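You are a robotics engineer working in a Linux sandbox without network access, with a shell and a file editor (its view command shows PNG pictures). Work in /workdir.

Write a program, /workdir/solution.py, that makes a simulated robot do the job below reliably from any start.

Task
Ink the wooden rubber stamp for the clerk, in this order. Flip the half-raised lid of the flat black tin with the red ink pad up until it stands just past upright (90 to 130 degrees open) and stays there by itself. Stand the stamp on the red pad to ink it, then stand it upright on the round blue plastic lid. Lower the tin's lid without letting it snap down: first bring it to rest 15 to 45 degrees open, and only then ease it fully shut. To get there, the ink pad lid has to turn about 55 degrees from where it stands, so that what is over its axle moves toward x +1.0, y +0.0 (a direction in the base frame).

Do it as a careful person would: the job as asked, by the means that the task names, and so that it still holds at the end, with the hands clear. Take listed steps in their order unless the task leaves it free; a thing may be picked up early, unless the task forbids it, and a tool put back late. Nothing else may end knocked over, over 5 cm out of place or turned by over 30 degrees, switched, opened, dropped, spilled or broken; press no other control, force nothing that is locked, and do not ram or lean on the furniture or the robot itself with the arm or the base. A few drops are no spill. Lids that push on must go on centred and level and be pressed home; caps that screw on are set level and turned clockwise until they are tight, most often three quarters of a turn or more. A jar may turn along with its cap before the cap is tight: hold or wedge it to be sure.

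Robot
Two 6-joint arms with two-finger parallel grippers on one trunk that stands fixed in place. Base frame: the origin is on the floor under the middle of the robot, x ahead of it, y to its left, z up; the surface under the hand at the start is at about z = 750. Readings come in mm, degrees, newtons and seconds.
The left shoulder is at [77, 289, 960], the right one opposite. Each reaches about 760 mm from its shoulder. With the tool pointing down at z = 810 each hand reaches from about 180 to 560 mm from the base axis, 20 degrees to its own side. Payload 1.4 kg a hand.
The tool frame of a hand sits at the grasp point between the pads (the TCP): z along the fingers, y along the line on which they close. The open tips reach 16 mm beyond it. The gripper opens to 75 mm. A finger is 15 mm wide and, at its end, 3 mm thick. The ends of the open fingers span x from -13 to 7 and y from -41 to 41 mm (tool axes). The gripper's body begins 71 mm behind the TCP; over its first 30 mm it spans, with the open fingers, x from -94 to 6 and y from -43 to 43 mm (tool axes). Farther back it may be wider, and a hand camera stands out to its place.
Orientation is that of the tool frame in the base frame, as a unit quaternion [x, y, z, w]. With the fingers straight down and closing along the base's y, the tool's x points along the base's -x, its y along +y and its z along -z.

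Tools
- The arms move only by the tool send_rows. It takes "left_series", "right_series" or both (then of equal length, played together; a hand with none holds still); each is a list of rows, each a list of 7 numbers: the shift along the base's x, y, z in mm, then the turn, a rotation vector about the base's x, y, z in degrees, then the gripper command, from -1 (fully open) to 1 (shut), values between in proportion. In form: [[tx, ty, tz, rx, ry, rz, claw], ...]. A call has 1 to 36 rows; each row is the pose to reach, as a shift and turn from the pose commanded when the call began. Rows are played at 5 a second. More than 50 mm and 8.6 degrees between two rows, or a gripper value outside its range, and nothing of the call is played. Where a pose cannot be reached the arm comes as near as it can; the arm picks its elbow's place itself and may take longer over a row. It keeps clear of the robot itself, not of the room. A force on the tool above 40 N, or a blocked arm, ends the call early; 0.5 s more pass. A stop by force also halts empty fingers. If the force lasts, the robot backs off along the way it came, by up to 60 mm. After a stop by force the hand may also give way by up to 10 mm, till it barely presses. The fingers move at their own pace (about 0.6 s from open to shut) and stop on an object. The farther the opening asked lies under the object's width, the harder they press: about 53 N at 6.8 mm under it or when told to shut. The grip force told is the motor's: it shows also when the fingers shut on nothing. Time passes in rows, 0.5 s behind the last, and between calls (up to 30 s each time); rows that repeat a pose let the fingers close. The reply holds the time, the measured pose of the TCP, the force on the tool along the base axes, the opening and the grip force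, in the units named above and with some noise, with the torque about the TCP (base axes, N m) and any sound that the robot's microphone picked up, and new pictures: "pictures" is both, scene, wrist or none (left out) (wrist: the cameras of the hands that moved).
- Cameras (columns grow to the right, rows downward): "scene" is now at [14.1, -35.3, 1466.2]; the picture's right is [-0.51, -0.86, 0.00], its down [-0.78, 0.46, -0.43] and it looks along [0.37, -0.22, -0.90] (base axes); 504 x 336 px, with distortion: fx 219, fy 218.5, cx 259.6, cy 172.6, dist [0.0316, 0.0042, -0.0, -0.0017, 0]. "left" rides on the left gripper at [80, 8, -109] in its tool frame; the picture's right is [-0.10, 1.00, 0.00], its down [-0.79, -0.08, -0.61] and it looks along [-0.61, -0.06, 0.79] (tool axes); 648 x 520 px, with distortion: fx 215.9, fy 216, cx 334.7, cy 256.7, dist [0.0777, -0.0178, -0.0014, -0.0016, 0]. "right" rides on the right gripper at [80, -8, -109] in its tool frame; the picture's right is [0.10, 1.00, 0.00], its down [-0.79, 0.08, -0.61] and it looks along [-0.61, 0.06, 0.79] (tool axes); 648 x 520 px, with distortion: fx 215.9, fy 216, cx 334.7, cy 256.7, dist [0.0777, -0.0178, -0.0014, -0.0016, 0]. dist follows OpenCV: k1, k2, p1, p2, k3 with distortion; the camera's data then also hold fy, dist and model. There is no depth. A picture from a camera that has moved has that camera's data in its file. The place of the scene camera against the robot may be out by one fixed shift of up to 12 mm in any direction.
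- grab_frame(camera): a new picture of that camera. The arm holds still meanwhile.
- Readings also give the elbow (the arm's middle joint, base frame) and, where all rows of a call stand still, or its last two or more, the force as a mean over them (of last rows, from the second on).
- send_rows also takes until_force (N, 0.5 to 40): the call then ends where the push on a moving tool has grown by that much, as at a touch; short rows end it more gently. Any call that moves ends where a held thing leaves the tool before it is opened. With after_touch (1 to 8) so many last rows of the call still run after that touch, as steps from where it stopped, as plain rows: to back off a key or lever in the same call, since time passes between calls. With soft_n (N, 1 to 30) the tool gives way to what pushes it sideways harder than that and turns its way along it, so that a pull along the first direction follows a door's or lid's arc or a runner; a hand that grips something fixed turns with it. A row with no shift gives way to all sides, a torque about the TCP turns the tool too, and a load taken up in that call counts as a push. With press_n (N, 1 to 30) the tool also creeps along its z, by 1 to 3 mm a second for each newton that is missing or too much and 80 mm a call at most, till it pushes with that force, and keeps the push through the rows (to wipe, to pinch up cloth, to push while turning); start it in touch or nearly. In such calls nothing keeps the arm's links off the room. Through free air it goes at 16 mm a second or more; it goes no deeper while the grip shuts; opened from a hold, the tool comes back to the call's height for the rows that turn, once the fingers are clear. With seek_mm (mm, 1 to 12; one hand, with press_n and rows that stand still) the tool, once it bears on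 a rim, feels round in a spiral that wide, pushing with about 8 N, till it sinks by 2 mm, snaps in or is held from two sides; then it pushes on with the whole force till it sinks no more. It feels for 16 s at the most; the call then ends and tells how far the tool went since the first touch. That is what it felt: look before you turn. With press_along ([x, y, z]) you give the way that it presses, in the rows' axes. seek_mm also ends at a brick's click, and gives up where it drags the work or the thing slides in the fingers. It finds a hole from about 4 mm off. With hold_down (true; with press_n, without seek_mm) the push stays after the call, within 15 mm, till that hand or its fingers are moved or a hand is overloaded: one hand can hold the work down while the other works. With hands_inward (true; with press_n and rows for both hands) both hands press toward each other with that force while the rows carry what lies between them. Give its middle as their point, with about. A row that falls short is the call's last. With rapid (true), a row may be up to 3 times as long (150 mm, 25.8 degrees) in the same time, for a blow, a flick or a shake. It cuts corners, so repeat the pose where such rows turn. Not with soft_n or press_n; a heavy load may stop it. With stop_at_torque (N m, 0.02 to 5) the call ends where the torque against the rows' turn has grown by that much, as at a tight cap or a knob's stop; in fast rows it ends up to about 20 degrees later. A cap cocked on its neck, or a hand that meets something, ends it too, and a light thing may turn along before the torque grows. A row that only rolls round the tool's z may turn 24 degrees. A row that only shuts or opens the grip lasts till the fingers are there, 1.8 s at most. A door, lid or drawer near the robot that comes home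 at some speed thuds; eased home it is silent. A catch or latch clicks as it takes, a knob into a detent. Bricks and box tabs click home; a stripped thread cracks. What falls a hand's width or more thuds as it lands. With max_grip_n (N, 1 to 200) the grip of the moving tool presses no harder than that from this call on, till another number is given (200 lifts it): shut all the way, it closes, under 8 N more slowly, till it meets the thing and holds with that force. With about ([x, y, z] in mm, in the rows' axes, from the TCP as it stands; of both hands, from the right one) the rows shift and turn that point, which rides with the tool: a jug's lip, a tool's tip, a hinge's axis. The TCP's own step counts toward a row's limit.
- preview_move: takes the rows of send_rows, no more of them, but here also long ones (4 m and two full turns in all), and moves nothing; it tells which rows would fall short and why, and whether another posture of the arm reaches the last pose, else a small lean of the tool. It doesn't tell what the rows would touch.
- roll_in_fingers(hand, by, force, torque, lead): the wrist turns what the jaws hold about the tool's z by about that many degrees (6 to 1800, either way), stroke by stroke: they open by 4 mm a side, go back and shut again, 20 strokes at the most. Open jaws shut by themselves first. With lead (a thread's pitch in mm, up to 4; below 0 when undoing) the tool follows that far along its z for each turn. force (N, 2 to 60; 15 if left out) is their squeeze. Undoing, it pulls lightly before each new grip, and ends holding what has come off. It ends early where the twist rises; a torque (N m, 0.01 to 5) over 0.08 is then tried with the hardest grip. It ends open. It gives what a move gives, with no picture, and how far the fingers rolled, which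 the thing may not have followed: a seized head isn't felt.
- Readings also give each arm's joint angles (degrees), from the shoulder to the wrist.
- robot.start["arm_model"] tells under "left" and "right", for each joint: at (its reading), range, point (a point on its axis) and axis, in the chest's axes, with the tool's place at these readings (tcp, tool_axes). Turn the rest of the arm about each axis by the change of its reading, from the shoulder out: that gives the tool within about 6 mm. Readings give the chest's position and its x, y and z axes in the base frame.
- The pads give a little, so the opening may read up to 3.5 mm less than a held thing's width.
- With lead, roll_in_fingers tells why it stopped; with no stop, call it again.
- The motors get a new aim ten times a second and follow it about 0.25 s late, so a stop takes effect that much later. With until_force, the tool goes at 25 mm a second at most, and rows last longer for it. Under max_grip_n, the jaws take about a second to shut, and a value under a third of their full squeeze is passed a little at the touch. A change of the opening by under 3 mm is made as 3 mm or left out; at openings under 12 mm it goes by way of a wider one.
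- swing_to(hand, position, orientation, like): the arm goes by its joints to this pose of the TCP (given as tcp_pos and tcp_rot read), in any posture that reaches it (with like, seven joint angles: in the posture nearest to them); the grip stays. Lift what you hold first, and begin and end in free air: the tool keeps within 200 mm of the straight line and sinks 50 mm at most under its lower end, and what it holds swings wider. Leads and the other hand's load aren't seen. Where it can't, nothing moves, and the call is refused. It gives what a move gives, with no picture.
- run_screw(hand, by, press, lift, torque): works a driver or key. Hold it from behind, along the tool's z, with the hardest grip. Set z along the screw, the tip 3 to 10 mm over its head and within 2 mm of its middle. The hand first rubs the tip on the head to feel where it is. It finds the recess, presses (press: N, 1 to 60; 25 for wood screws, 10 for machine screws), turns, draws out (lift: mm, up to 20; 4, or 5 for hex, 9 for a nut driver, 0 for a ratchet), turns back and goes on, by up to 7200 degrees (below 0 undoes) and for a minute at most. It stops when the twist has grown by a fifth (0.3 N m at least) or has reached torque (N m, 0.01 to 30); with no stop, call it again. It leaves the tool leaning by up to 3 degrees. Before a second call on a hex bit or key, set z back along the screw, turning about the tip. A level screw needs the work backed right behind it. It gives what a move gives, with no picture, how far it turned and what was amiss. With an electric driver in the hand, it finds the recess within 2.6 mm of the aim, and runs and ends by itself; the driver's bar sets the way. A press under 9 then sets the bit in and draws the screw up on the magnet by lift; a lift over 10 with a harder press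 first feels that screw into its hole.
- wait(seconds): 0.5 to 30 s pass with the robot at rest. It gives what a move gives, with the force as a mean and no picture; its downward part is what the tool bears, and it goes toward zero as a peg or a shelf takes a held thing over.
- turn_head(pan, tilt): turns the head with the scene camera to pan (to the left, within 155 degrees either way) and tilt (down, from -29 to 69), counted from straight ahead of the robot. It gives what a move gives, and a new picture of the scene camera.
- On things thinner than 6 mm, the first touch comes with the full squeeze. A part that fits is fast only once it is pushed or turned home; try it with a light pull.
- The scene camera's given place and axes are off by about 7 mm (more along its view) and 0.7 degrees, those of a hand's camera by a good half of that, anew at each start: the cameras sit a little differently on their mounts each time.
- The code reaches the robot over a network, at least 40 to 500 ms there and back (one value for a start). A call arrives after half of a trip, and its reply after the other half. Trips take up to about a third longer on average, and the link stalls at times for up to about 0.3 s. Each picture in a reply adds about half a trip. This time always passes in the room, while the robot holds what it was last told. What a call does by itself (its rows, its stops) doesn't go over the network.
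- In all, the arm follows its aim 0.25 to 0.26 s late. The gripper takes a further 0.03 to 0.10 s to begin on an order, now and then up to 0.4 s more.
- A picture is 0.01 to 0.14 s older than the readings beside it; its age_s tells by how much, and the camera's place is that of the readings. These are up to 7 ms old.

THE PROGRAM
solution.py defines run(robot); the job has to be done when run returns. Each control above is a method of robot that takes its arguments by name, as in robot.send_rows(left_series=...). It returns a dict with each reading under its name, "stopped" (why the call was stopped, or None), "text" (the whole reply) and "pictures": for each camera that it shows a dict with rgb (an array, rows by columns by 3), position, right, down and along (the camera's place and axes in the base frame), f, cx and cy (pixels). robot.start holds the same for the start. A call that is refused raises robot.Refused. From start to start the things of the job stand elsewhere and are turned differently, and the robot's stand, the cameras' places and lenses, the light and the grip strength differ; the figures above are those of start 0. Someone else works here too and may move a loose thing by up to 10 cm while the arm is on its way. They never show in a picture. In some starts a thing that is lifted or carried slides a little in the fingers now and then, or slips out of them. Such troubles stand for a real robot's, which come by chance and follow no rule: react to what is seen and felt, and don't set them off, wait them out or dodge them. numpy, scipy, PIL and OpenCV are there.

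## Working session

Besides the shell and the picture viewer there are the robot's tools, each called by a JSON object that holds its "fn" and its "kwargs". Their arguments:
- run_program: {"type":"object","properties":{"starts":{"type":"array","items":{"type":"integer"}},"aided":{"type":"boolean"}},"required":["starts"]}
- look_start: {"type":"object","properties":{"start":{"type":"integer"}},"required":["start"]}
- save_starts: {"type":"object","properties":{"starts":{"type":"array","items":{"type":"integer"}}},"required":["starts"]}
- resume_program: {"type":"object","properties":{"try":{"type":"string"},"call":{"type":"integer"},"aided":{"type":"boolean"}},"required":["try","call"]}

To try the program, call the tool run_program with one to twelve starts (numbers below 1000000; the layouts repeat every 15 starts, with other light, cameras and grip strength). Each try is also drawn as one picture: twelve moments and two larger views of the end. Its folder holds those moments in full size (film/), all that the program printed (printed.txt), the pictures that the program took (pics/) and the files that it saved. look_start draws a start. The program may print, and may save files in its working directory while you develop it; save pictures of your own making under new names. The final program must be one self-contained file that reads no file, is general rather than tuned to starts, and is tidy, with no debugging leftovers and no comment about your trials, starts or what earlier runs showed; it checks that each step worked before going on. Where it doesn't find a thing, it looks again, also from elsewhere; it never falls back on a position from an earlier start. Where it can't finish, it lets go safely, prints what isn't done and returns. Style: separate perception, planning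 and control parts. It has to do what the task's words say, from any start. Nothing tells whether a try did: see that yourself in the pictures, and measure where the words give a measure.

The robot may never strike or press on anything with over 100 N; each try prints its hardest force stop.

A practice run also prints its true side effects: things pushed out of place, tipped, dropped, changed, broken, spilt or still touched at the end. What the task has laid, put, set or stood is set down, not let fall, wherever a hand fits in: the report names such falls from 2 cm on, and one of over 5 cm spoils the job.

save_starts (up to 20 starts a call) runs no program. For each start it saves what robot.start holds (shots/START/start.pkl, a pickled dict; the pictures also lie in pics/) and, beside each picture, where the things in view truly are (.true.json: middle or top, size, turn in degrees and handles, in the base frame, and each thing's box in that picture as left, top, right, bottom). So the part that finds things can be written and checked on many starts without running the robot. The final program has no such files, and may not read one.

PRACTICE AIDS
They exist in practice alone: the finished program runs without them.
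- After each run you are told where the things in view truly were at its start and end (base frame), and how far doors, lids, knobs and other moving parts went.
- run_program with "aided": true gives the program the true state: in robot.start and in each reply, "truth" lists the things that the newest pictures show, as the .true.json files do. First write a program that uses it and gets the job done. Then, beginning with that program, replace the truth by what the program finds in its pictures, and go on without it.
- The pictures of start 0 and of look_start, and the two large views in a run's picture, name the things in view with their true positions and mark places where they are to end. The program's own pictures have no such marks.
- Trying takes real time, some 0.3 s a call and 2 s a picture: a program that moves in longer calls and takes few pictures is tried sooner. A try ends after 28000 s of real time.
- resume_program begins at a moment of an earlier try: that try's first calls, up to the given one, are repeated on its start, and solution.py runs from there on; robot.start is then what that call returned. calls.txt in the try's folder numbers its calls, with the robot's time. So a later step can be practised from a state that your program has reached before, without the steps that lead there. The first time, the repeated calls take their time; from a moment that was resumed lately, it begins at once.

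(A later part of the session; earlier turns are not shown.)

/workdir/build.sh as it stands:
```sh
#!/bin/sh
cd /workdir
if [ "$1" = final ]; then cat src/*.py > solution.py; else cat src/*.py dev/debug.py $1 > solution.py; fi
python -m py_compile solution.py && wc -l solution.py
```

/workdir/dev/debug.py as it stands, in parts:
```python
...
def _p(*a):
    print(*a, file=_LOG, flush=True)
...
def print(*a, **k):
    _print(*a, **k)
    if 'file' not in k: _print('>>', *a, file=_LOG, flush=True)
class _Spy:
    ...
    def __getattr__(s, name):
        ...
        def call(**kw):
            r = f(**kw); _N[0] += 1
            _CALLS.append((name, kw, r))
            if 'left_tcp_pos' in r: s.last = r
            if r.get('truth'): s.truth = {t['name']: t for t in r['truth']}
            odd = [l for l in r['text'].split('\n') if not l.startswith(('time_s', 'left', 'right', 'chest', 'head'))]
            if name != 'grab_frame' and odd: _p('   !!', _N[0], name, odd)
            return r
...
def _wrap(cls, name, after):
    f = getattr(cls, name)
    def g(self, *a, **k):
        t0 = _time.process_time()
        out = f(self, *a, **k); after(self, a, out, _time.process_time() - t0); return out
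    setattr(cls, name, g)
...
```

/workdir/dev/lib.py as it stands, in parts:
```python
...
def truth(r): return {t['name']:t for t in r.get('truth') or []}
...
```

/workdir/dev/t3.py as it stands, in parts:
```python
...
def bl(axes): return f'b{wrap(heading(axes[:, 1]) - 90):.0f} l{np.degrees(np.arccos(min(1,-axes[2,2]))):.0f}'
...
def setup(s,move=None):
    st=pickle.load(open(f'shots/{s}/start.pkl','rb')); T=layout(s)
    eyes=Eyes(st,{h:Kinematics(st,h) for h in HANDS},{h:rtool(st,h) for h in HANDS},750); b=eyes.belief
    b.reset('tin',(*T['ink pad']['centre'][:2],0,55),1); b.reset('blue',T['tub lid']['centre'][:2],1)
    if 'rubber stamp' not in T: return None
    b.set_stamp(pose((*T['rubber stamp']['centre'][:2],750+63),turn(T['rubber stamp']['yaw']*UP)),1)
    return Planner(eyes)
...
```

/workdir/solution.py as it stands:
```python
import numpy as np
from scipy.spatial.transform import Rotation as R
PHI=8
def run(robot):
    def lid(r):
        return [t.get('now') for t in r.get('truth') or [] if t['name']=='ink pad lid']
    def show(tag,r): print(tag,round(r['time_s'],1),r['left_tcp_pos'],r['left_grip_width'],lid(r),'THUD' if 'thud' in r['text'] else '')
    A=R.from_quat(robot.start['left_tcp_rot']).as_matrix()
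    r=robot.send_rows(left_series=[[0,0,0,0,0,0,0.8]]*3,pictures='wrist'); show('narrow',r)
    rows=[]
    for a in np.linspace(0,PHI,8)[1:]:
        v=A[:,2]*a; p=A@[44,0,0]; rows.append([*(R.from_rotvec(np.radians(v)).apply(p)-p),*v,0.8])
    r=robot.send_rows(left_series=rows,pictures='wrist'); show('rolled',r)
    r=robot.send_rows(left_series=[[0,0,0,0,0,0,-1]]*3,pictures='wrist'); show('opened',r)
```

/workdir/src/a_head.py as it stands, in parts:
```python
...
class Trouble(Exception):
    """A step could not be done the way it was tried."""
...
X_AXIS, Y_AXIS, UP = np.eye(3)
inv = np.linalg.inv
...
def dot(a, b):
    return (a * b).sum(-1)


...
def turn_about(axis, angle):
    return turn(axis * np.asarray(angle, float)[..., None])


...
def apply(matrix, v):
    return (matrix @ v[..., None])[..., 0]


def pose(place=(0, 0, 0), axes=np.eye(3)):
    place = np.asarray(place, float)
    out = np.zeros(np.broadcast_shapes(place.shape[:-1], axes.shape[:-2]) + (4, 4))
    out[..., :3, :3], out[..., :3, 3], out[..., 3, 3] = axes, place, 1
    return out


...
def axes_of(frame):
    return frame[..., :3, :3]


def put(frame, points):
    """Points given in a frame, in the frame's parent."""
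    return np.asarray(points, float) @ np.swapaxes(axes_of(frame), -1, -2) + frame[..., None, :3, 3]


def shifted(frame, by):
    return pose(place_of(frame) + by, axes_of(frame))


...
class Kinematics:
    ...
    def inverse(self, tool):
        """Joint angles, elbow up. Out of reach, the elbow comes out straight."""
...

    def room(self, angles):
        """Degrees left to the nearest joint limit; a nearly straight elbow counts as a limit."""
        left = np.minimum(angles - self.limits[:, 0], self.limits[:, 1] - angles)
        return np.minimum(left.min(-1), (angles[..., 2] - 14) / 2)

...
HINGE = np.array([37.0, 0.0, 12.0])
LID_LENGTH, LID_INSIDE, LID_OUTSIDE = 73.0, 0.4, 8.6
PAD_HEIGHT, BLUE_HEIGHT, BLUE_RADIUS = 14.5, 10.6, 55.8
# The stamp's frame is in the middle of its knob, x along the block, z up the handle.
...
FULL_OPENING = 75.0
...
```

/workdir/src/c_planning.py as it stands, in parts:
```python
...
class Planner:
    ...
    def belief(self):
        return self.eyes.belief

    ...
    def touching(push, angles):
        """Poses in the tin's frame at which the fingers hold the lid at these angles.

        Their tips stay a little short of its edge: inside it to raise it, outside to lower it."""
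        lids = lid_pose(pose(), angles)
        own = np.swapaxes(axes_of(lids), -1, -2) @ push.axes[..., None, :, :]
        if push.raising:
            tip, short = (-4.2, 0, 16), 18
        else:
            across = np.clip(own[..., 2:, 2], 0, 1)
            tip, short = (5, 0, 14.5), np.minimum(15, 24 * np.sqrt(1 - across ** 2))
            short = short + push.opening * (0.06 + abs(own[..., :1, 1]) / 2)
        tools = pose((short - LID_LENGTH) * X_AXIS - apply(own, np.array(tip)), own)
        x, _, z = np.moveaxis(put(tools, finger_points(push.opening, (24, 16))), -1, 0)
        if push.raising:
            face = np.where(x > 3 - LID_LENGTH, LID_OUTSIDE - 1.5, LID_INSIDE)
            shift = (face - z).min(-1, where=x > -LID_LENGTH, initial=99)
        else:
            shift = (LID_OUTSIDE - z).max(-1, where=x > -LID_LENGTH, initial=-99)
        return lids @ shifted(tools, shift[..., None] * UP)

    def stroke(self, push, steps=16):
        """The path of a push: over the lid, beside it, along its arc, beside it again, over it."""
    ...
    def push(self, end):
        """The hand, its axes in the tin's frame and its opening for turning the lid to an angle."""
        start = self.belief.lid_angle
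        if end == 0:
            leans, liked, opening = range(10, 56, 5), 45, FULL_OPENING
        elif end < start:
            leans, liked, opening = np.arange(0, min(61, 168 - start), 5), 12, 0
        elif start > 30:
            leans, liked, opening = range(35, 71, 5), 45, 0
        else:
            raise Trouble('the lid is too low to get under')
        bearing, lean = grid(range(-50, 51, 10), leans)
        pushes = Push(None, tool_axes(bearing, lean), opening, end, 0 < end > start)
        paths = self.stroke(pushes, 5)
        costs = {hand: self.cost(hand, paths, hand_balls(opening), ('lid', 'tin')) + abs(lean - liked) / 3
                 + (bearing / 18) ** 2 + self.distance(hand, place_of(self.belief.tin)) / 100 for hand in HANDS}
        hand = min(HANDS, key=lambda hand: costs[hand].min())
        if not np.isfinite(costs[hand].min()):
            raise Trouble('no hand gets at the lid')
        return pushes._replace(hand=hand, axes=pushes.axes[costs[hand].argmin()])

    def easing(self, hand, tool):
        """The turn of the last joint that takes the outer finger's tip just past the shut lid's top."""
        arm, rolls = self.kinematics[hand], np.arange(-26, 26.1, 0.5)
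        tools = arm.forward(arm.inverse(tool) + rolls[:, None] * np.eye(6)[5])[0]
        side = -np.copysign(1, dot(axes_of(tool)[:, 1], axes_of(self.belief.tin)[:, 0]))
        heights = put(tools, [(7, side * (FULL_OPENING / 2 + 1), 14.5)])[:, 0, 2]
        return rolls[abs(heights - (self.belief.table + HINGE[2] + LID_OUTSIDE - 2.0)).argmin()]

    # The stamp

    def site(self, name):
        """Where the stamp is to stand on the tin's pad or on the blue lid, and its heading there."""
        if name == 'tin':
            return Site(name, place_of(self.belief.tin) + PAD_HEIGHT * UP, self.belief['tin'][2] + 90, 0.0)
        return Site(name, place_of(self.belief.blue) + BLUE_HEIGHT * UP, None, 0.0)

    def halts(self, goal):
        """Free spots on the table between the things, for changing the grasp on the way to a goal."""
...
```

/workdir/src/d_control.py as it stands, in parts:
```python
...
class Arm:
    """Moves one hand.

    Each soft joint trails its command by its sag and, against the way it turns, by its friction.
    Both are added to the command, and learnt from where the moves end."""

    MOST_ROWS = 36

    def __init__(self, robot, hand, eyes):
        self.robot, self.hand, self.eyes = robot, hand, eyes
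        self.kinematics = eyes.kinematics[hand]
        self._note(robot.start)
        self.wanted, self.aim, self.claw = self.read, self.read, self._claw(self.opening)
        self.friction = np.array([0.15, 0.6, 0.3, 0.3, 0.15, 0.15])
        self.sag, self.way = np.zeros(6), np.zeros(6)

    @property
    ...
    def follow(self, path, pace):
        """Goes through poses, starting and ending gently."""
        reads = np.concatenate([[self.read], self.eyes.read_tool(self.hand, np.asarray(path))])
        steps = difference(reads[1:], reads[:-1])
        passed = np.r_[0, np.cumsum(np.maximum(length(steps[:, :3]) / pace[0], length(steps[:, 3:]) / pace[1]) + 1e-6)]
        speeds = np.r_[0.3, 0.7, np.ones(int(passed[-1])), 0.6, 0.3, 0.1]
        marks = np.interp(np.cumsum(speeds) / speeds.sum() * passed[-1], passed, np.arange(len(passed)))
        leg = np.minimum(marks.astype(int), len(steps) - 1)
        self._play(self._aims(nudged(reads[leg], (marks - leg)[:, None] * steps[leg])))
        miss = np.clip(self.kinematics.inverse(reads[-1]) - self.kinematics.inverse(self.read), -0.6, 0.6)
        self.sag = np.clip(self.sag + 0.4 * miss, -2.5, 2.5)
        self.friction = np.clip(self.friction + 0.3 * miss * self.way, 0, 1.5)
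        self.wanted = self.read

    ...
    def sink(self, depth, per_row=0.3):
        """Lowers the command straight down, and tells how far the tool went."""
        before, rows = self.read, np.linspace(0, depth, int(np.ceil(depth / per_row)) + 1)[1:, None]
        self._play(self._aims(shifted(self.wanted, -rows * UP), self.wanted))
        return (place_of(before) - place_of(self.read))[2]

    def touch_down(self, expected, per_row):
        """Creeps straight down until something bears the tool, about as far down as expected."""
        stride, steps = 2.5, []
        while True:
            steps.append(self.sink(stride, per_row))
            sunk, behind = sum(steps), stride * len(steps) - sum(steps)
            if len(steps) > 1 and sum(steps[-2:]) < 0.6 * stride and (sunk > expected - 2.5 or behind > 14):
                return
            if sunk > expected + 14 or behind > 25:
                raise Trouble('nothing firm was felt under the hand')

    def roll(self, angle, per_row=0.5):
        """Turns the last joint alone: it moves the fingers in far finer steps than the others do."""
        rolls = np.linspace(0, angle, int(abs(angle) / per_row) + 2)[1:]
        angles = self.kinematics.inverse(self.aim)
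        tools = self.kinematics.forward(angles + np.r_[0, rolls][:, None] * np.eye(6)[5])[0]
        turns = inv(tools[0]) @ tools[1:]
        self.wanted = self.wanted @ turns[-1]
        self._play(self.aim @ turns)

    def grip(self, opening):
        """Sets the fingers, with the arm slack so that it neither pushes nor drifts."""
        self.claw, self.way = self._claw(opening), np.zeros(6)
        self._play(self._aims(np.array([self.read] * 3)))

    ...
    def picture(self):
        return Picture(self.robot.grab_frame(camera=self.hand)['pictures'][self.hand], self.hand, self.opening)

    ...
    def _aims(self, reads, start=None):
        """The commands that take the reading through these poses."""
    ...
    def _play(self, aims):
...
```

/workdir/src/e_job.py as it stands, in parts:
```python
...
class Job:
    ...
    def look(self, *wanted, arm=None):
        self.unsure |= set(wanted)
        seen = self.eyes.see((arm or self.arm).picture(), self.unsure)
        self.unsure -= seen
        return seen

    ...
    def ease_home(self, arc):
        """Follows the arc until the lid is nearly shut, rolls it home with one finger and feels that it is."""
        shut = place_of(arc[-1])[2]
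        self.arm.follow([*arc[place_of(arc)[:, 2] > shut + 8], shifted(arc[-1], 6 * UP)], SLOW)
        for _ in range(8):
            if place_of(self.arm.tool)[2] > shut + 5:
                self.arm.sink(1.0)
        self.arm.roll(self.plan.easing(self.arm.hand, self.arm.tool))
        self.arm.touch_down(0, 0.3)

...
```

{"fn": "resume_program", "kwargs": {"try": "012_start3", "call": 75, "aided": true}}

```text
start 3: the program ran to its end; ended at 160 s after 3 calls; force stops 0; side effects: ink pad lid is still touched; picture: runs/013_start3/film.png
truly, at the start (base frame, mm): ink pad lid middle [441.0, 100.0, 796.0], turned to 54.9 degrees (shut 0.0, open 180.0); rubber stamp middle [460.0, -16.0, 789.0], turned 158.0 degrees; ink pad middle [420.0, 100.0, 757.0], turned -90.0 degrees; tub lid middle [350.0, -100.0, 755.0], turned -90.0 degrees; stiff large envelope middle [522.0, 350.0, 820.0], turned -82.0 degrees; stiff large envelope middle [524.0, 350.0, 821.0], turned -82.0 degrees; stiff large envelope middle [523.0, 355.0, 824.0], turned -82.0 degrees; large envelope middle [523.0, 357.0, 826.0], its own corners [[355.0, 434.0, 826.0], [389.0, 228.0, 826.0], [691.0, 279.0, 826.0], [656.0, 485.0, 826.0]], 100% lying open; stiff large envelope middle [521.0, 356.0, 823.0], turned -82.0 degrees; stiff large envelope middle [520.0, 354.0, 819.0], turned -82.0 degrees; stiff large envelope middle [521.0, 352.0, 817.0], turned -82.0 degrees; stiff large envelope middle [521.0, 352.0, 816.0], turned -82.0 degrees; large envelope middle [529.0, 355.0, 827.0], its own corners [[361.0, 433.0, 829.0], [396.0, 227.0, 827.0], [697.0, 277.0, 829.0], [663.0, 483.0, 826.0]], 100% lying open; stiff large envelope middle [521.0, 356.0, 815.0],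 turned -82.0 degrees; stiff large envelope middle [521.0, 356.0, 813.0], turned -82.0 degrees; stiff large envelope middle [517.0, 363.0, 809.0], turned -82.0 degrees
truly, at the end (base frame, mm): ink pad lid middle [422.0, 89.0, 769.0], turned to -0.0 degrees (shut 0.0, open 180.0); rubber stamp middle [347.0, -99.0, 800.0], turned 59.0 degrees; ink pad middle [422.0, 89.0, 757.0], turned -89.0 degrees; tub lid middle [350.0, -100.0, 755.0], turned -90.0 degrees; desk drawer middle [431.0, 17.0, 613.0], slid to 21.0 (shut 0.0, open 320.0); stiff large envelope middle [522.0, 350.0, 820.0], turned -82.0 degrees; stiff large envelope middle [521.0, 352.0, 816.0], turned -82.0 degrees; stiff large envelope middle [524.0, 350.0, 821.0], turned -82.0 degrees; stiff large envelope middle [521.0, 352.0, 817.0], turned -82.0 degrees; stiff large envelope middle [520.0, 354.0, 819.0], turned -82.0 degrees; stiff large envelope middle [514.0, 360.0, 797.0], turned -84.0 degrees; stiff large envelope middle [513.0, 360.0, 796.0], turned -84.0 degrees; stiff large envelope middle [521.0, 356.0, 813.0], turned -82.0 degrees; stiff large envelope middle [521.0, 356.0, 815.0], turned -82.0 degrees; stiff large envelope middle [514.0, 361.0, 793.0], turned -83.0 degrees; stiff large envelope middle [523.0, 355.0, 824.0], turned -82.0 degrees
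truly, parts that move: ink pad lid turns from 0 (shut) to 180 (open) degrees: 54.9 at the start, -0 to 54.9 on the way, -0 at the end; desk drawer slides from 0 (shut) to 320 (open) mm: 21 at the start, 21 to 21 on the way, 21 at the end
narrow 155.7 [396.3, 96.6, 791.3] 7.2 [1.5] 
rolled 158.0 [396.1, 102.7, 790.4] 7.2 [-0.0] 
opened 159.8 [399.8, 102.5, 793.5] 75.0 [-0.0]
```

```bash
cd /workdir && cat > dev/x3.tmpl <<'EOF'
import numpy as np
from scipy.spatial.transform import Rotation as R
PHI=XXX
def run(robot):
    def lid(r):
        return [t.get('now') for t in r.get('truth') or [] if t['name']=='ink pad lid'][0]
    def show(tag,r): print(tag,round(r['time_s'],1),r['left_tcp_pos'],r['left_grip_width'],lid(r),'THUD' if 'thud' in r['text'] else '')
    A=R.from_quat(robot.start['left_tcp_rot']).as_matrix()
    rows=[]
    for a in np.linspace(0,PHI,8)[1:]:
        v=A[:,2]*a; p=A@[44,0,0]; rows.append([*(R.from_rotvec(np.radians(v)).apply(p)-p+[0,0,4]),*v,0.8])
    r=robot.send_rows(left_series=[[0,0,4,0,0,0,0.8]]*3+rows,pictures='wrist'); show('rolled',r); l0=lid(r)
    while lid(r)>min(2.6,l0-0.3):
        r=robot.send_rows(left_series=[[0,0,-0.5,0,0,0,0.8]],pictures='wrist')
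    show('down',r); print('tilt',np.degrees(np.arcsin(R.from_quat(r['left_tcp_rot']).as_matrix()[2,1])))
    r=robot.send_rows(left_series=[[0,0,0,0,0,0,-1]]*3,pictures='wrist'); show('opened',r)
EOF
sed 's/XXX/8/' dev/x3.tmpl > solution.py
```

```text
(no output)
```

{"fn": "resume_program", "kwargs": {"try": "012_start3", "call": 73, "aided": true}}

```text
start 3: the program did not end by itself; ended at 15501 s after 14659 calls; force stops 17, the hardest at 41 N; side effects: rubber stamp tipped; rubber stamp on the floor; clip tub/cap on the floor; clip tub/cap was pushed out of place; picture: runs/014_start3/film.png
truly, at the start (base frame, mm): ink pad lid middle [441.0, 100.0, 796.0], turned to 54.9 degrees (shut 0.0, open 180.0); rubber stamp middle [460.0, -16.0, 789.0], turned 158.0 degrees; ink pad middle [420.0, 100.0, 757.0], turned -90.0 degrees; tub lid middle [350.0, -100.0, 755.0], turned -90.0 degrees; stiff large envelope middle [522.0, 350.0, 820.0], turned -82.0 degrees; stiff large envelope middle [524.0, 350.0, 821.0], turned -82.0 degrees; stiff large envelope middle [523.0, 355.0, 824.0], turned -82.0 degrees; large envelope middle [523.0, 357.0, 826.0], its own corners [[355.0, 434.0, 826.0], [389.0, 228.0, 826.0], [691.0, 279.0, 826.0], [656.0, 485.0, 826.0]], 100% lying open; stiff large envelope middle [521.0, 356.0, 823.0], turned -82.0 degrees; stiff large envelope middle [520.0, 354.0, 819.0], turned -82.0 degrees; stiff large envelope middle [521.0, 352.0, 817.0], turned -82.0 degrees; stiff large envelope middle [521.0, 352.0, 816.0], turned -82.0 degrees; large envelope middle [529.0, 355.0, 827.0], its own corners [[361.0, 433.0, 829.0], [396.0, 227.0, 827.0], [697.0, 277.0, 829.0], [663.0, 483.0, 826.0]], 100% lying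 open; stiff large envelope middle [521.0, 356.0, 815.0], turned -82.0 degrees; stiff large envelope middle [521.0, 356.0, 813.0], turned -82.0 degrees; stiff large envelope middle [517.0, 363.0, 809.0], turned -82.0 degrees
truly, at the end (base frame, mm): ink pad lid middle [427.0, 78.0, 769.0], turned to -0.0 degrees (shut 0.0, open 180.0); rubber stamp middle [463.0, -530.0, 19.0], turned 21.0 degrees; ink pad middle [427.0, 78.0, 757.0], turned -102.0 degrees; tub lid middle [398.0, -240.0, 10.0], turned 98.0 degrees; ballpoint pen middle [664.0, -50.0, 755.0], turned -4.0 degrees; pen cap middle [666.0, 7.0, 756.0], turned -4.0 degrees; desk drawer middle [431.0, 17.0, 613.0], slid to 21.0 (shut 0.0, open 320.0); large envelope middle [382.0, -642.0, 750.0], its own corners [[272.0, -791.0, 750.0], [481.0, -799.0, 750.0], [492.0, -493.0, 750.0], [283.0, -486.0, 750.0]], 100% lying open; large envelope middle [390.0, -642.0, 752.0], its own corners [[285.0, -795.0, 752.0], [494.0, -795.0, 752.0], [494.0, -489.0, 752.0], [285.0, -489.0, 752.0]], 100% lying open; large envelope middle [386.0, -646.0, 751.0], its own corners [[289.0, -804.0, 751.0], [498.0, -793.0, 751.0], [482.0, -488.0, 751.0], [274.0, -499.0, 751.0]], 100% lying open; large envelope middle [394.0, -646.0, 753.0], its own corners [[278.0, -790.0, 753.0], [486.0, -807.0, 753.0], [510.0, -502.0, 753.0], [302.0, -485.0, 753.0]], 100% lying open; stiff large envelope middle [524.0, 350.0, 821.0], turned -82.0 degrees; desk lamp middle [541.0, -590.0, 978.0], turned -90.0 degrees
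truly, parts that move: ink pad lid turns from 0 (shut) to 180 (open) degrees: 54.9 at the start, -0 to 54.9 on the way, -0 at the end; desk drawer slides from 0 (shut) to 320 (open) mm: 21 at the start, 21 to 21 on the way, 21 at the end
rolled 153.7 [394.7, 103.6, 792.0] 7.2 -0.0 THUD
```

```bash
cd /workdir; ./build.sh final; du -sh runs/014_start3; df -h /workdir | tail -1; rm -rf runs/014_start3/pics; sed -n 72,80p runs/014_start3/calls.txt
```

```text
1506 solution.py
5.4G	runs/014_start3
/dev/vda        252G  7.6G   74G  10% /
72 146.3 s grab_frame
73 150.9 s send_rows
74 153.7 s send_rows
75 154.8 s send_rows
76 155.8 s send_rows
77 156.8 s send_rows
78 157.9 s send_rows
79 158.9 s send_rows
80 160.0 s send_rows
```

```bash
cd /workdir && python - <<'EOF'
p='src/d_control.py'; s=open(p).read()
old=s[s.index("    def roll(self"):s.index("    def grip(self")]
new='''    def roll(self, angle, per_row=0.5):
        """Turns the last joint alone, with the others slack: they would move the fingers in jerks."""
        rolls = np.linspace(0, angle, int(abs(angle) / per_row) + 2)
        self.way = 0.3 * self.way
        self._play(self._aims(self.kinematics.rolled(self.wanted, rolls), self.wanted))

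'''
s=s.replace(old,new)
s=s.replace("""    MOST_ROWS = 36
""","""    MOST_ROWS = 36
    FRICTION = np.array([0.15, 0.6, 0.3, 0.3, 0.15, 0.15])
""")
s=s.replace("""        self.friction = np.array([0.15, 0.6, 0.3, 0.3, 0.15, 0.15])
        self.sag, self.way = np.zeros(6), np.zeros(6)
""","""        self.friction, self.sag, self.way = self.FRICTION, np.zeros(6), np.zeros(6)
""")
s=s.replace("self.friction + 0.3 * miss * self.way, 0, 1.5)","self.friction + 0.3 * miss * self.way, 0.6 * self.FRICTION, 2.2 * self.FRICTION)")
s=s.replace('''        while True:
            steps.append(self.sink(stride, per_row))''','''        while sum(steps) < expected + 14 and stride * len(steps) - sum(steps) < 25:
            steps.append(self.sink(stride, per_row))''')
s=s.replace('''            if sunk > expected + 14 or behind > 25:
                raise Trouble('nothing firm was felt under the hand')''','''        raise Trouble('nothing firm was felt under the hand')''')
open(p,'w').write(s)

p='src/a_head.py'; s=open(p).read()
s=s.replace('''    def room(self, angles):''','''    def rolled(self, tool, angles):
        """The tool's poses after these turns of the last joint."""
        wrist = pose(put(inv(self.tool), [self.wrist])[0])
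        return tool @ wrist @ pose(axes=turn_about(self.axes[5] @ axes_of(self.tool), angles)) @ inv(wrist)

    def room(self, angles):''')
s=s.replace("PAD_HEIGHT, BLUE_HEIGHT","LID_TOUCH = 10.1\nPAD_HEIGHT, BLUE_HEIGHT",1)
open(p,'w').write(s)

p='src/c_planning.py'; s=open(p).read()
old=s[s.index("        arm, rolls = self.kinematics[hand], np.arange(-26"):s.index("    # The stamp\n")]
new='''        rolls = np.arange(-28, 28.1, 0.5)
        side = -np.copysign(1, dot(axes_of(tool)[:, 1], axes_of(self.belief.tin)[:, 0]))
        tips = put(self.kinematics[hand].rolled(tool, rolls), [(7, side * (FULL_OPENING / 2 + 1), 14.5)])
        return rolls[abs(tips[:, 0, 2] - (self.belief.table + HINGE[2] + LID_TOUCH - 2.0)).argmin()]

'''
s=s.replace(old,new)
s=s.replace("shift = (LID_OUTSIDE - z).max","shift = (LID_TOUCH - z).max")
s=s.replace("range(10, 56, 5), 45, FULL_OPENING","range(10, 56, 5), 30, FULL_OPENING")
open(p,'w').write(s)
p='src/e_job.py'; s=open(p).read()
s=s.replace("> shut + 8], shifted(arc[-1], 6 * UP)]","> shut + 7], shifted(arc[-1], 5 * UP)]").replace("> shut + 5:","> shut + 4.3:")
open(p,'w').write(s)
p='dev/debug.py'; s=open(p).read()
s=s.replace("            r = f(**kw); _N[0] += 1\n","            if _N[0] > 450: raise RuntimeError('call cap')\n            r = f(**kw); _N[0] += 1\n")
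s=s.replace("def run(robot):","""def _peek(tag):
    def f(s, a, out, dt):
        job = _JOB[0]
        if _SPY[0].truth: job.look(); _p('PEEK', tag, out if out is not None else '', _SPY[0].truth.get('ink pad lid', {}).get('now'), round(job.belief.lid_angle, 1))
    return f
_JOB = []
_wrap(Job, '__init__', lambda s, a, out, dt: _JOB.append(s))
_wrap(Planner, 'easing', _peek('before')); _wrap(Arm, 'roll', _peek('after'))
def run(robot):""").replace("job.look(); _p('PEEK', tag, out if out is not None else '', _SPY[0].truth.get('ink pad lid', {}).get('now'), round(job.belief.lid_angle, 1))","job.arm.picture(); _p('PEEK', tag, out if out is not None else '', _SPY[0].truth.get('ink pad lid', {}).get('now'))")
open(p,'w').write(s)
EOF
./build.sh && python - <<'EOF'
exec(open('/workdir/dev/t3.py').read().split("if __name__")[0])
P=setup(0); K=P.kinematics['left']; b=P.belief; b.values[b.slots['tin'][3]]=31
p=P.push(0); t=shifted(P.stroke(p)[-3],4*UP); print(bl(p.axes),P.easing('left',t)); print(K.inverse(K.rolled(t,np.array([0,10,-20.]))))
EOF
```

```text
1581 solution.py
b0 l30 -26.0
[[ 40.2  32.1 110.3  13.8 108.8  36.2]
 [ 40.2  32.1 110.3  13.8 108.8  46.2]
 [ 40.2  32.1 110.3  13.8 108.8  16.2]]
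```

{"fn": "run_program", "kwargs": {"starts": [9,10,12,13,21,26], "aided": true}}

```text
start 9: the program ran to its end; ended at 186 s after 89 calls; force stops 0; side effects: none; picture: runs/015_start9/film.png
truly, at the start (base frame, mm): ink pad lid middle [491.0, 150.0, 796.0], turned to 54.9 degrees (shut 0.0, open 180.0); rubber stamp middle [562.0, 66.0, 789.0], turned -101.0 degrees; ink pad middle [470.0, 150.0, 757.0], turned -90.0 degrees; tub lid middle [400.0, -50.0, 755.0], turned -90.0 degrees; stiff large envelope middle [572.0, 400.0, 820.0], turned -82.0 degrees; stiff large envelope middle [574.0, 400.0, 821.0], turned -82.0 degrees; stiff large envelope middle [570.0, 404.0, 819.0], turned -82.0 degrees; stiff large envelope middle [571.0, 406.0, 823.0], turned -82.0 degrees; stiff large envelope middle [573.0, 405.0, 824.0], turned -82.0 degrees; large envelope middle [573.0, 407.0, 826.0], its own corners [[405.0, 484.0, 826.0], [439.0, 278.0, 826.0], [741.0, 329.0, 826.0], [706.0, 535.0, 826.0]], 100% lying open; stiff large envelope middle [571.0, 402.0, 817.0], turned -82.0 degrees; stiff large envelope middle [571.0, 402.0, 816.0], turned -82.0 degrees; stiff large envelope middle [571.0, 406.0, 815.0], turned -82.0 degrees; stiff large envelope middle [571.0, 406.0, 813.0], turned -82.0 degrees; large envelope middle [579.0, 405.0, 827.0], its own corners [[411.0, 483.0, 829.0], [446.0, 277.0, 827.0], [747.0, 327.0, 829.0], [713.0, 533.0, 826.0]], 100% lying open; stiff large envelope middle [567.0, 413.0, 809.0], turned -82.0 degrees
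truly, at the end (base frame, mm): ink pad lid middle [471.0, 150.0, 769.0], turned to -0.0 degrees (shut 0.0, open 180.0); rubber stamp middle [398.0, -50.0, 800.0], turned -117.0 degrees; ink pad middle [471.0, 150.0, 757.0], turned -90.0 degrees; tub lid middle [400.0, -50.0, 755.0], turned -90.0 degrees; stiff large envelope middle [571.0, 406.0, 823.0], turned -82.0 degrees; large envelope middle [573.0, 407.0, 826.0], its own corners [[405.0, 484.0, 826.0], [439.0, 278.0, 826.0], [741.0, 329.0, 826.0], [706.0, 535.0, 826.0]], 100% lying open; stiff large envelope middle [573.0, 405.0, 824.0], turned -82.0 degrees; stiff large envelope middle [570.0, 404.0, 819.0], turned -82.0 degrees; stiff large envelope middle [572.0, 400.0, 820.0], turned -82.0 degrees; stiff large envelope middle [574.0, 400.0, 821.0], turned -82.0 degrees; stiff large envelope middle [571.0, 402.0, 817.0], turned -82.0 degrees; stiff large envelope middle [571.0, 402.0, 816.0], turned -82.0 degrees; stiff large envelope middle [571.0, 406.0, 815.0], turned -82.0 degrees; stiff large envelope middle [571.0, 406.0, 813.0], turned -82.0 degrees; stiff large envelope middle [567.0, 413.0, 809.0], turned -82.0 degrees; stiff large envelope middle [566.0, 414.0, 808.0], turned -82.0 degrees
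truly, parts that move: ink pad lid turns from 0 (shut) to 180 (open) degrees: 54.9 at the start, -0 to 106.5 on the way, -0 at the end; desk drawer slides from 0 (shut) to 320 (open) mm: 21 at the start, 21 to 21 on the way, 21 at the end
Done.

start 10: the program ran to its end; ended at 190 s after 92 calls; force stops 0; side effects: none; picture: runs/015_start10/film.png
truly, at the start (base frame, mm): ink pad lid middle [441.0, 100.0, 796.0], turned to 54.9 degrees (shut 0.0, open 180.0); rubber stamp middle [553.0, -89.0, 789.0], turned -113.0 degrees; ink pad middle [420.0, 100.0, 757.0], turned -90.0 degrees; tub lid middle [350.0, -100.0, 755.0], turned -90.0 degrees; stiff large envelope middle [522.0, 351.0, 820.0], turned -82.0 degrees; stiff large envelope middle [524.0, 350.0, 821.0], turned -82.0 degrees; stiff large envelope middle [523.0, 355.0, 824.0], turned -82.0 degrees; stiff large envelope middle [520.0, 354.0, 819.0], turned -82.0 degrees; stiff large envelope middle [521.0, 356.0, 823.0], turned -82.0 degrees; large envelope middle [523.0, 357.0, 826.0], its own corners [[354.0, 434.0, 826.0], [389.0, 228.0, 826.0], [691.0, 279.0, 826.0], [656.0, 485.0, 826.0]], 100% lying open; stiff large envelope middle [521.0, 352.0, 817.0], turned -82.0 degrees; stiff large envelope middle [521.0, 352.0, 816.0], turned -82.0 degrees; large envelope middle [529.0, 355.0, 827.0], its own corners [[361.0, 433.0, 829.0], [396.0, 227.0, 827.0], [697.0, 277.0, 829.0], [663.0, 483.0, 826.0]], 100% lying open; stiff large envelope middle [521.0, 357.0, 815.0], turned -82.0 degrees; stiff large envelope middle [521.0, 356.0, 813.0], turned -82.0 degrees; stiff large envelope middle [517.0, 363.0, 809.0], turned -82.0 degrees
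truly, at the end (base frame, mm): ink pad lid middle [420.0, 100.0, 769.0], turned to -0.0 degrees (shut 0.0, open 180.0); rubber stamp middle [346.0, -99.0, 800.0], turned -127.0 degrees; ink pad middle [420.0, 100.0, 757.0], turned -90.0 degrees; tub lid middle [350.0, -100.0, 755.0], turned -90.0 degrees; large envelope middle [523.0, 357.0, 826.0], its own corners [[354.0, 434.0, 826.0], [389.0, 228.0, 826.0], [691.0, 279.0, 826.0], [656.0, 485.0, 826.0]], 100% lying open; stiff large envelope middle [521.0, 356.0, 823.0], turned -82.0 degrees; stiff large envelope middle [523.0, 355.0, 824.0], turned -82.0 degrees; stiff large envelope middle [520.0, 354.0, 819.0], turned -82.0 degrees; stiff large envelope middle [522.0, 351.0, 820.0], turned -82.0 degrees; stiff large envelope middle [524.0, 350.0, 821.0], turned -82.0 degrees; stiff large envelope middle [521.0, 352.0, 817.0], turned -82.0 degrees; stiff large envelope middle [521.0, 352.0, 816.0], turned -82.0 degrees; stiff large envelope middle [521.0, 357.0, 815.0], turned -82.0 degrees; stiff large envelope middle [517.0, 363.0, 809.0], turned -82.0 degrees; large envelope middle [529.0, 355.0, 827.0], its own corners [[361.0, 433.0, 829.0], [396.0, 227.0, 827.0], [697.0, 277.0, 829.0], [663.0, 483.0, 826.0]], 100% lying open; stiff large envelope middle [521.0, 356.0, 813.0], turned -82.0 degrees
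truly, parts that move: ink pad lid turns from 0 (shut) to 180 (open) degrees: 54.9 at the start, -0 to 106.2 on the way, -0 at the end; desk drawer slides from 0 (shut) to 320 (open) mm: 21 at the start, 21 to 21 on the way, 21 at the end
Done.

start 12: the program ran to its end; ended at 200 s after 97 calls; force stops 0; side effects: none; picture: runs/015_start12/film.png
truly, at the start (base frame, mm): ink pad lid middle [491.0, 50.0, 796.0], turned to 54.9 degrees (shut 0.0, open 180.0); rubber stamp middle [564.0, -101.0, 789.0], turned -119.0 degrees; ink pad middle [470.0, 50.0, 757.0], turned -90.0 degrees; tub lid middle [400.0, -150.0, 755.0], turned -90.0 degrees; large envelope middle [573.0, 307.0, 826.0], its own corners [[405.0, 384.0, 826.0], [439.0, 178.0, 826.0], [741.0, 229.0, 826.0], [706.0, 435.0, 826.0]], 100% lying open; stiff large envelope middle [571.0, 306.0, 823.0], turned -82.0 degrees; stiff large envelope middle [573.0, 305.0, 824.0], turned -82.0 degrees; stiff large envelope middle [572.0, 300.0, 820.0], turned -82.0 degrees; stiff large envelope middle [570.0, 304.0, 819.0], turned -82.0 degrees; stiff large envelope middle [574.0, 300.0, 821.0], turned -82.0 degrees; stiff large envelope middle [571.0, 302.0, 817.0], turned -82.0 degrees; stiff large envelope middle [571.0, 302.0, 816.0], turned -82.0 degrees; stiff large envelope middle [571.0, 306.0, 815.0], turned -82.0 degrees; large envelope middle [579.0, 305.0, 827.0], its own corners [[411.0, 383.0, 829.0], [446.0, 177.0, 827.0], [747.0, 227.0, 829.0], [713.0, 433.0, 826.0]], 100% lying open; stiff large envelope middle [571.0, 306.0, 813.0], turned -82.0 degrees; stiff large envelope middle [567.0, 313.0, 809.0], turned -82.0 degrees
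truly, at the end (base frame, mm): ink pad lid middle [471.0, 50.0, 769.0], turned to -0.0 degrees (shut 0.0, open 180.0); rubber stamp middle [399.0, -151.0, 800.0], turned -109.0 degrees; ink pad middle [471.0, 50.0, 757.0], turned -90.0 degrees; tub lid middle [400.0, -150.0, 755.0], turned -90.0 degrees; large envelope middle [573.0, 307.0, 826.0], its own corners [[405.0, 384.0, 826.0], [439.0, 178.0, 826.0], [741.0, 229.0, 826.0], [706.0, 435.0, 826.0]], 100% lying open; stiff large envelope middle [571.0, 306.0, 823.0], turned -82.0 degrees; stiff large envelope middle [573.0, 305.0, 824.0], turned -82.0 degrees; stiff large envelope middle [570.0, 304.0, 819.0], turned -82.0 degrees; stiff large envelope middle [572.0, 300.0, 820.0], turned -82.0 degrees; stiff large envelope middle [567.0, 313.0, 809.0], turned -82.0 degrees; stiff large envelope middle [574.0, 300.0, 821.0], turned -82.0 degrees; stiff large envelope middle [571.0, 302.0, 817.0], turned -82.0 degrees; stiff large envelope middle [566.0, 314.0, 808.0], turned -82.0 degrees; stiff large envelope middle [571.0, 302.0, 816.0], turned -82.0 degrees; stiff large envelope middle [568.0, 314.0, 811.0], turned -82.0 degrees; stiff large envelope middle [571.0, 306.0, 815.0], turned -82.0 degrees
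truly, parts that move: ink pad lid turns from 0 (shut) to 180 (open) degrees: 54.9 at the start, -0 to 106.2 on the way, -0 at the end; desk drawer slides from 0 (shut) to 320 (open) mm: 21 at the start, 21 to 21 on the way, 21 at the end
Done.

start 13: the program ran to its end; ended at 203 s after 93 calls; force stops 0; side effects: none; picture: runs/015_start13/film.png
truly, at the start (base frame, mm): ink pad lid middle [491.0, 150.0, 796.0], turned to 54.9 degrees (shut 0.0, open 180.0); rubber stamp middle [610.0, 62.0, 789.0], turned -160.0 degrees; ink pad middle [470.0, 150.0, 757.0], turned -90.0 degrees; tub lid middle [400.0, -50.0, 755.0], turned -90.0 degrees; stiff large envelope middle [572.0, 400.0, 820.0], turned -82.0 degrees; stiff large envelope middle [571.0, 406.0, 823.0], turned -82.0 degrees; large envelope middle [573.0, 407.0, 826.0], its own corners [[405.0, 484.0, 826.0], [439.0, 278.0, 826.0], [741.0, 329.0, 826.0], [706.0, 535.0, 826.0]], 100% lying open; stiff large envelope middle [573.0, 405.0, 824.0], turned -82.0 degrees; stiff large envelope middle [570.0, 404.0, 819.0], turned -82.0 degrees; stiff large envelope middle [574.0, 400.0, 821.0], turned -82.0 degrees; stiff large envelope middle [571.0, 402.0, 817.0], turned -82.0 degrees; stiff large envelope middle [571.0, 402.0, 816.0], turned -82.0 degrees; stiff large envelope middle [571.0, 406.0, 815.0], turned -82.0 degrees; stiff large envelope middle [571.0, 406.0, 813.0], turned -82.0 degrees; large envelope middle [579.0, 405.0, 827.0], its own corners [[411.0, 483.0, 829.0], [446.0, 277.0, 827.0], [747.0, 327.0, 829.0], [713.0, 533.0, 826.0]], 100% lying open; stiff large envelope middle [567.0, 413.0, 809.0], turned -82.0 degrees
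truly, at the end (base frame, mm): ink pad lid middle [471.0, 145.0, 769.0], turned to -0.0 degrees (shut 0.0, open 180.0); rubber stamp middle [396.0, -49.0, 800.0], turned -116.0 degrees; ink pad middle [471.0, 145.0, 757.0], turned -89.0 degrees; tub lid middle [400.0, -50.0, 755.0], turned -90.0 degrees; stiff large envelope middle [571.0, 406.0, 823.0], turned -82.0 degrees; large envelope middle [573.0, 407.0, 826.0], its own corners [[405.0, 484.0, 826.0], [439.0, 278.0, 826.0], [741.0, 329.0, 826.0], [706.0, 535.0, 826.0]], 100% lying open; stiff large envelope middle [573.0, 405.0, 824.0], turned -82.0 degrees; stiff large envelope middle [570.0, 404.0, 819.0], turned -82.0 degrees; stiff large envelope middle [572.0, 400.0, 820.0], turned -82.0 degrees; stiff large envelope middle [574.0, 400.0, 821.0], turned -82.0 degrees; stiff large envelope middle [571.0, 402.0, 817.0], turned -82.0 degrees; stiff large envelope middle [571.0, 402.0, 816.0], turned -82.0 degrees; stiff large envelope middle [571.0, 406.0, 815.0], turned -82.0 degrees; stiff large envelope middle [571.0, 406.0, 813.0], turned -82.0 degrees; stiff large envelope middle [567.0, 413.0, 809.0], turned -82.0 degrees; stiff large envelope middle [566.0, 414.0, 808.0], turned -82.0 degrees
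truly, parts that move: ink pad lid turns from 0 (shut) to 180 (open) degrees: 54.9 at the start, -0 to 104.4 on the way, -0 at the end; desk drawer slides from 0 (shut) to 320 (open) mm: 21 at the start, 21 to 21 on the way, 21 at the end
Done.

start 21: the program ran to its end; ended at 209 s after 104 calls; force stops 0; side effects: none; picture: runs/015_start21/film.png
truly, at the start (base frame, mm): ink pad lid middle [491.0, 100.0, 796.0], turned to 54.9 degrees (shut 0.0, open 180.0); rubber stamp middle [586.0, -43.0, 789.0], turned -138.0 degrees; ink pad middle [470.0, 100.0, 757.0], turned -90.0 degrees; tub lid middle [400.0, -100.0, 755.0], turned -90.0 degrees; stiff large envelope middle [572.0, 350.0, 820.0], turned -82.0 degrees; stiff large envelope middle [574.0, 350.0, 821.0], turned -82.0 degrees; stiff large envelope middle [573.0, 355.0, 824.0], turned -82.0 degrees; stiff large envelope middle [571.0, 356.0, 823.0], turned -82.0 degrees; stiff large envelope middle [570.0, 354.0, 819.0], turned -82.0 degrees; large envelope middle [573.0, 357.0, 826.0], its own corners [[405.0, 434.0, 826.0], [439.0, 228.0, 826.0], [741.0, 279.0, 826.0], [706.0, 485.0, 826.0]], 100% lying open; stiff large envelope middle [571.0, 352.0, 817.0], turned -82.0 degrees; stiff large envelope middle [571.0, 352.0, 816.0], turned -82.0 degrees; large envelope middle [579.0, 355.0, 827.0], its own corners [[411.0, 433.0, 829.0], [446.0, 227.0, 827.0], [747.0, 277.0, 829.0], [713.0, 483.0, 826.0]], 100% lying open; stiff large envelope middle [571.0, 356.0, 815.0], turned -82.0 degrees; stiff large envelope middle [571.0, 356.0, 813.0], turned -82.0 degrees; stiff large envelope middle [567.0, 363.0, 809.0], turned -82.0 degrees
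truly, at the end (base frame, mm): ink pad lid middle [470.0, 100.0, 769.0], turned to -0.0 degrees (shut 0.0, open 180.0); rubber stamp middle [397.0, -101.0, 800.0], turned -124.0 degrees; ink pad middle [470.0, 100.0, 757.0], turned -90.0 degrees; tub lid middle [400.0, -100.0, 755.0], turned -90.0 degrees; large envelope middle [573.0, 357.0, 826.0], its own corners [[405.0, 434.0, 826.0], [439.0, 228.0, 826.0], [741.0, 279.0, 826.0], [706.0, 485.0, 826.0]], 100% lying open; stiff large envelope middle [571.0, 356.0, 823.0], turned -82.0 degrees; stiff large envelope middle [573.0, 355.0, 824.0], turned -82.0 degrees; stiff large envelope middle [570.0, 354.0, 819.0], turned -82.0 degrees; stiff large envelope middle [572.0, 350.0, 820.0], turned -82.0 degrees; stiff large envelope middle [574.0, 350.0, 821.0], turned -82.0 degrees; stiff large envelope middle [571.0, 352.0, 817.0], turned -82.0 degrees; stiff large envelope middle [571.0, 352.0, 816.0], turned -82.0 degrees; stiff large envelope middle [571.0, 356.0, 815.0], turned -82.0 degrees; stiff large envelope middle [567.0, 363.0, 809.0], turned -82.0 degrees; stiff large envelope middle [566.0, 364.0, 808.0], turned -82.0 degrees; stiff large envelope middle [571.0, 356.0, 813.0], turned -82.0 degrees
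truly, parts that move: ink pad lid turns from 0 (shut) to 180 (open) degrees: 54.9 at the start, -0 to 106.7 on the way, -0 at the end; desk drawer slides from 0 (shut) to 320 (open) mm: 21 at the start, 21 to 21 on the way, 21 at the end
Done.

start 26: the program ran to its end; ended at 214 s after 95 calls; force stops 0; side effects: none; picture: runs/015_start26/film.png
truly, at the start (base frame, mm): ink pad lid middle [541.0, 50.0, 796.0], turned to 54.9 degrees (shut 0.0, open 180.0); rubber stamp middle [643.0, -62.0, 789.0], turned -43.0 degrees; ink pad middle [520.0, 50.0, 757.0], turned -90.0 degrees; tub lid middle [450.0, -150.0, 755.0], turned -90.0 degrees; stiff large envelope middle [622.0, 300.0, 820.0], turned -82.0 degrees; stiff large envelope middle [624.0, 300.0, 821.0], turned -82.0 degrees; stiff large envelope middle [620.0, 304.0, 819.0], turned -82.0 degrees; stiff large envelope middle [621.0, 306.0, 823.0], turned -82.0 degrees; stiff large envelope middle [623.0, 305.0, 824.0], turned -82.0 degrees; large envelope middle [623.0, 307.0, 826.0], its own corners [[455.0, 384.0, 826.0], [489.0, 178.0, 826.0], [791.0, 229.0, 826.0], [756.0, 435.0, 826.0]], 100% lying open; stiff large envelope middle [621.0, 302.0, 817.0], turned -82.0 degrees; stiff large envelope middle [621.0, 302.0, 816.0], turned -82.0 degrees; stiff large envelope middle [621.0, 306.0, 815.0], turned -82.0 degrees; stiff large envelope middle [621.0, 306.0, 813.0], turned -82.0 degrees; large envelope middle [629.0, 305.0, 827.0], its own corners [[461.0, 383.0, 829.0], [496.0, 177.0, 827.0], [797.0, 227.0, 829.0], [763.0, 433.0, 826.0]], 100% lying open; stiff large envelope middle [617.0, 313.0, 809.0], turned -82.0 degrees
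truly, at the end (base frame, mm): ink pad lid middle [520.0, 50.0, 769.0], turned to -0.0 degrees (shut 0.0, open 180.0); rubber stamp middle [451.0, -150.0, 800.0], turned -103.0 degrees; ink pad middle [520.0, 50.0, 757.0], turned -90.0 degrees; tub lid middle [450.0, -150.0, 755.0], turned -90.0 degrees; large envelope middle [623.0, 307.0, 826.0], its own corners [[455.0, 384.0, 826.0], [489.0, 178.0, 826.0], [791.0, 229.0, 826.0], [756.0, 435.0, 826.0]], 100% lying open; stiff large envelope middle [621.0, 306.0, 823.0], turned -82.0 degrees; stiff large envelope middle [623.0, 305.0, 824.0], turned -82.0 degrees; stiff large envelope middle [620.0, 304.0, 819.0], turned -82.0 degrees; stiff large envelope middle [617.0, 313.0, 809.0], turned -82.0 degrees; stiff large envelope middle [616.0, 314.0, 808.0], turned -82.0 degrees; stiff large envelope middle [622.0, 300.0, 820.0], turned -82.0 degrees; stiff large envelope middle [618.0, 314.0, 811.0], turned -82.0 degrees; stiff large envelope middle [621.0, 302.0, 817.0], turned -82.0 degrees; stiff large envelope middle [616.0, 314.0, 807.0], turned -82.0 degrees; stiff large envelope middle [624.0, 300.0, 821.0], turned -82.0 degrees; stiff large envelope middle [621.0, 302.0, 816.0], turned -82.0 degrees
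truly, parts that move: ink pad lid turns from 0 (shut) to 180 (open) degrees: 54.9 at the start, -0 to 107.9 on the way, -0 at the end; desk drawer slides from 0 (shut) to 320 (open) mm: 21 at the start, 21 to 21 on the way, 21 at the end
Done.
```

```bash
cd /workdir && ls && ls runs && wc -l src/*.py dev/*.py && cat build.sh && grep -e '!!' -e PEEK runs/015*/trace.txt
```

```text
__pycache__
build.sh
dev
pics
runs
shots
solution.py
src
start0
view
002_start0
003_start0
004_start0
004_start11
004_start3
004_start5
004_start6
005_start0
006_start0
007_start0
008_start14
008_start4
008_start5
009_start1
009_start2
009_start3
009_start5
009_start7
009_start8
010_start3
011_start3
012_start3
013_start3
014_start3
015_start10
015_start12
015_start13
015_start21
015_start26
015_start9
   288 src/a_head.py
   470 src/b_perception.py
   349 src/c_planning.py
   124 src/d_control.py
   276 src/e_job.py
    75 dev/base0.py
    74 dev/debug.py
    16 dev/e1.py
     9 dev/e1v.py
    28 dev/e1w.py
    27 dev/e2.py
     6 dev/e2v.py
    30 dev/e3.py
    16 dev/err.py
    29 dev/err2.py
    28 dev/exp.py
    18 dev/fing.py
    19 dev/fing2.py
    56 dev/fing3.py
    15 dev/lag.py
    15 dev/lib.py
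     9 dev/mont.py
    22 dev/ov.py
    77 dev/shape.py
    44 dev/shape2.py
    12 dev/summ.py
    19 dev/t1.py
     8 dev/t2.py
    38 dev/t3.py
    17 dev/t4.py
    12 dev/t5.py
    94 dev/vis0.py
    15 dev/x1.py
     7 dev/x2.py
    13 dev/yel.py
  2355 total
#!/bin/sh
cd /workdir
if [ "$1" = final ]; then cat src/*.py > solution.py; else cat src/*.py dev/debug.py $1 > solution.py; fi
python -m py_compile solution.py && wc -l solution.py
runs/015_start10/trace.txt:PEEK before -26.5 2.7
runs/015_start10/trace.txt:PEEK after  -0.0
runs/015_start12/trace.txt:   !! 83 send_rows ['heard: thud']
runs/015_start12/trace.txt:PEEK before -14.0 0.4
runs/015_start12/trace.txt:PEEK after  -0.0
runs/015_start13/trace.txt:PEEK before 23.0 2.6
runs/015_start13/trace.txt:PEEK after  -0.0
runs/015_start21/trace.txt:PEEK before -22.0 1.2
runs/015_start21/trace.txt:PEEK after  -0.0
runs/015_start26/trace.txt:PEEK before -15.5 0.7
runs/015_start26/trace.txt:PEEK after  -0.0
runs/015_start9/trace.txt:PEEK before -20.0 1.9
runs/015_start9/trace.txt:PEEK after  -0.0
```

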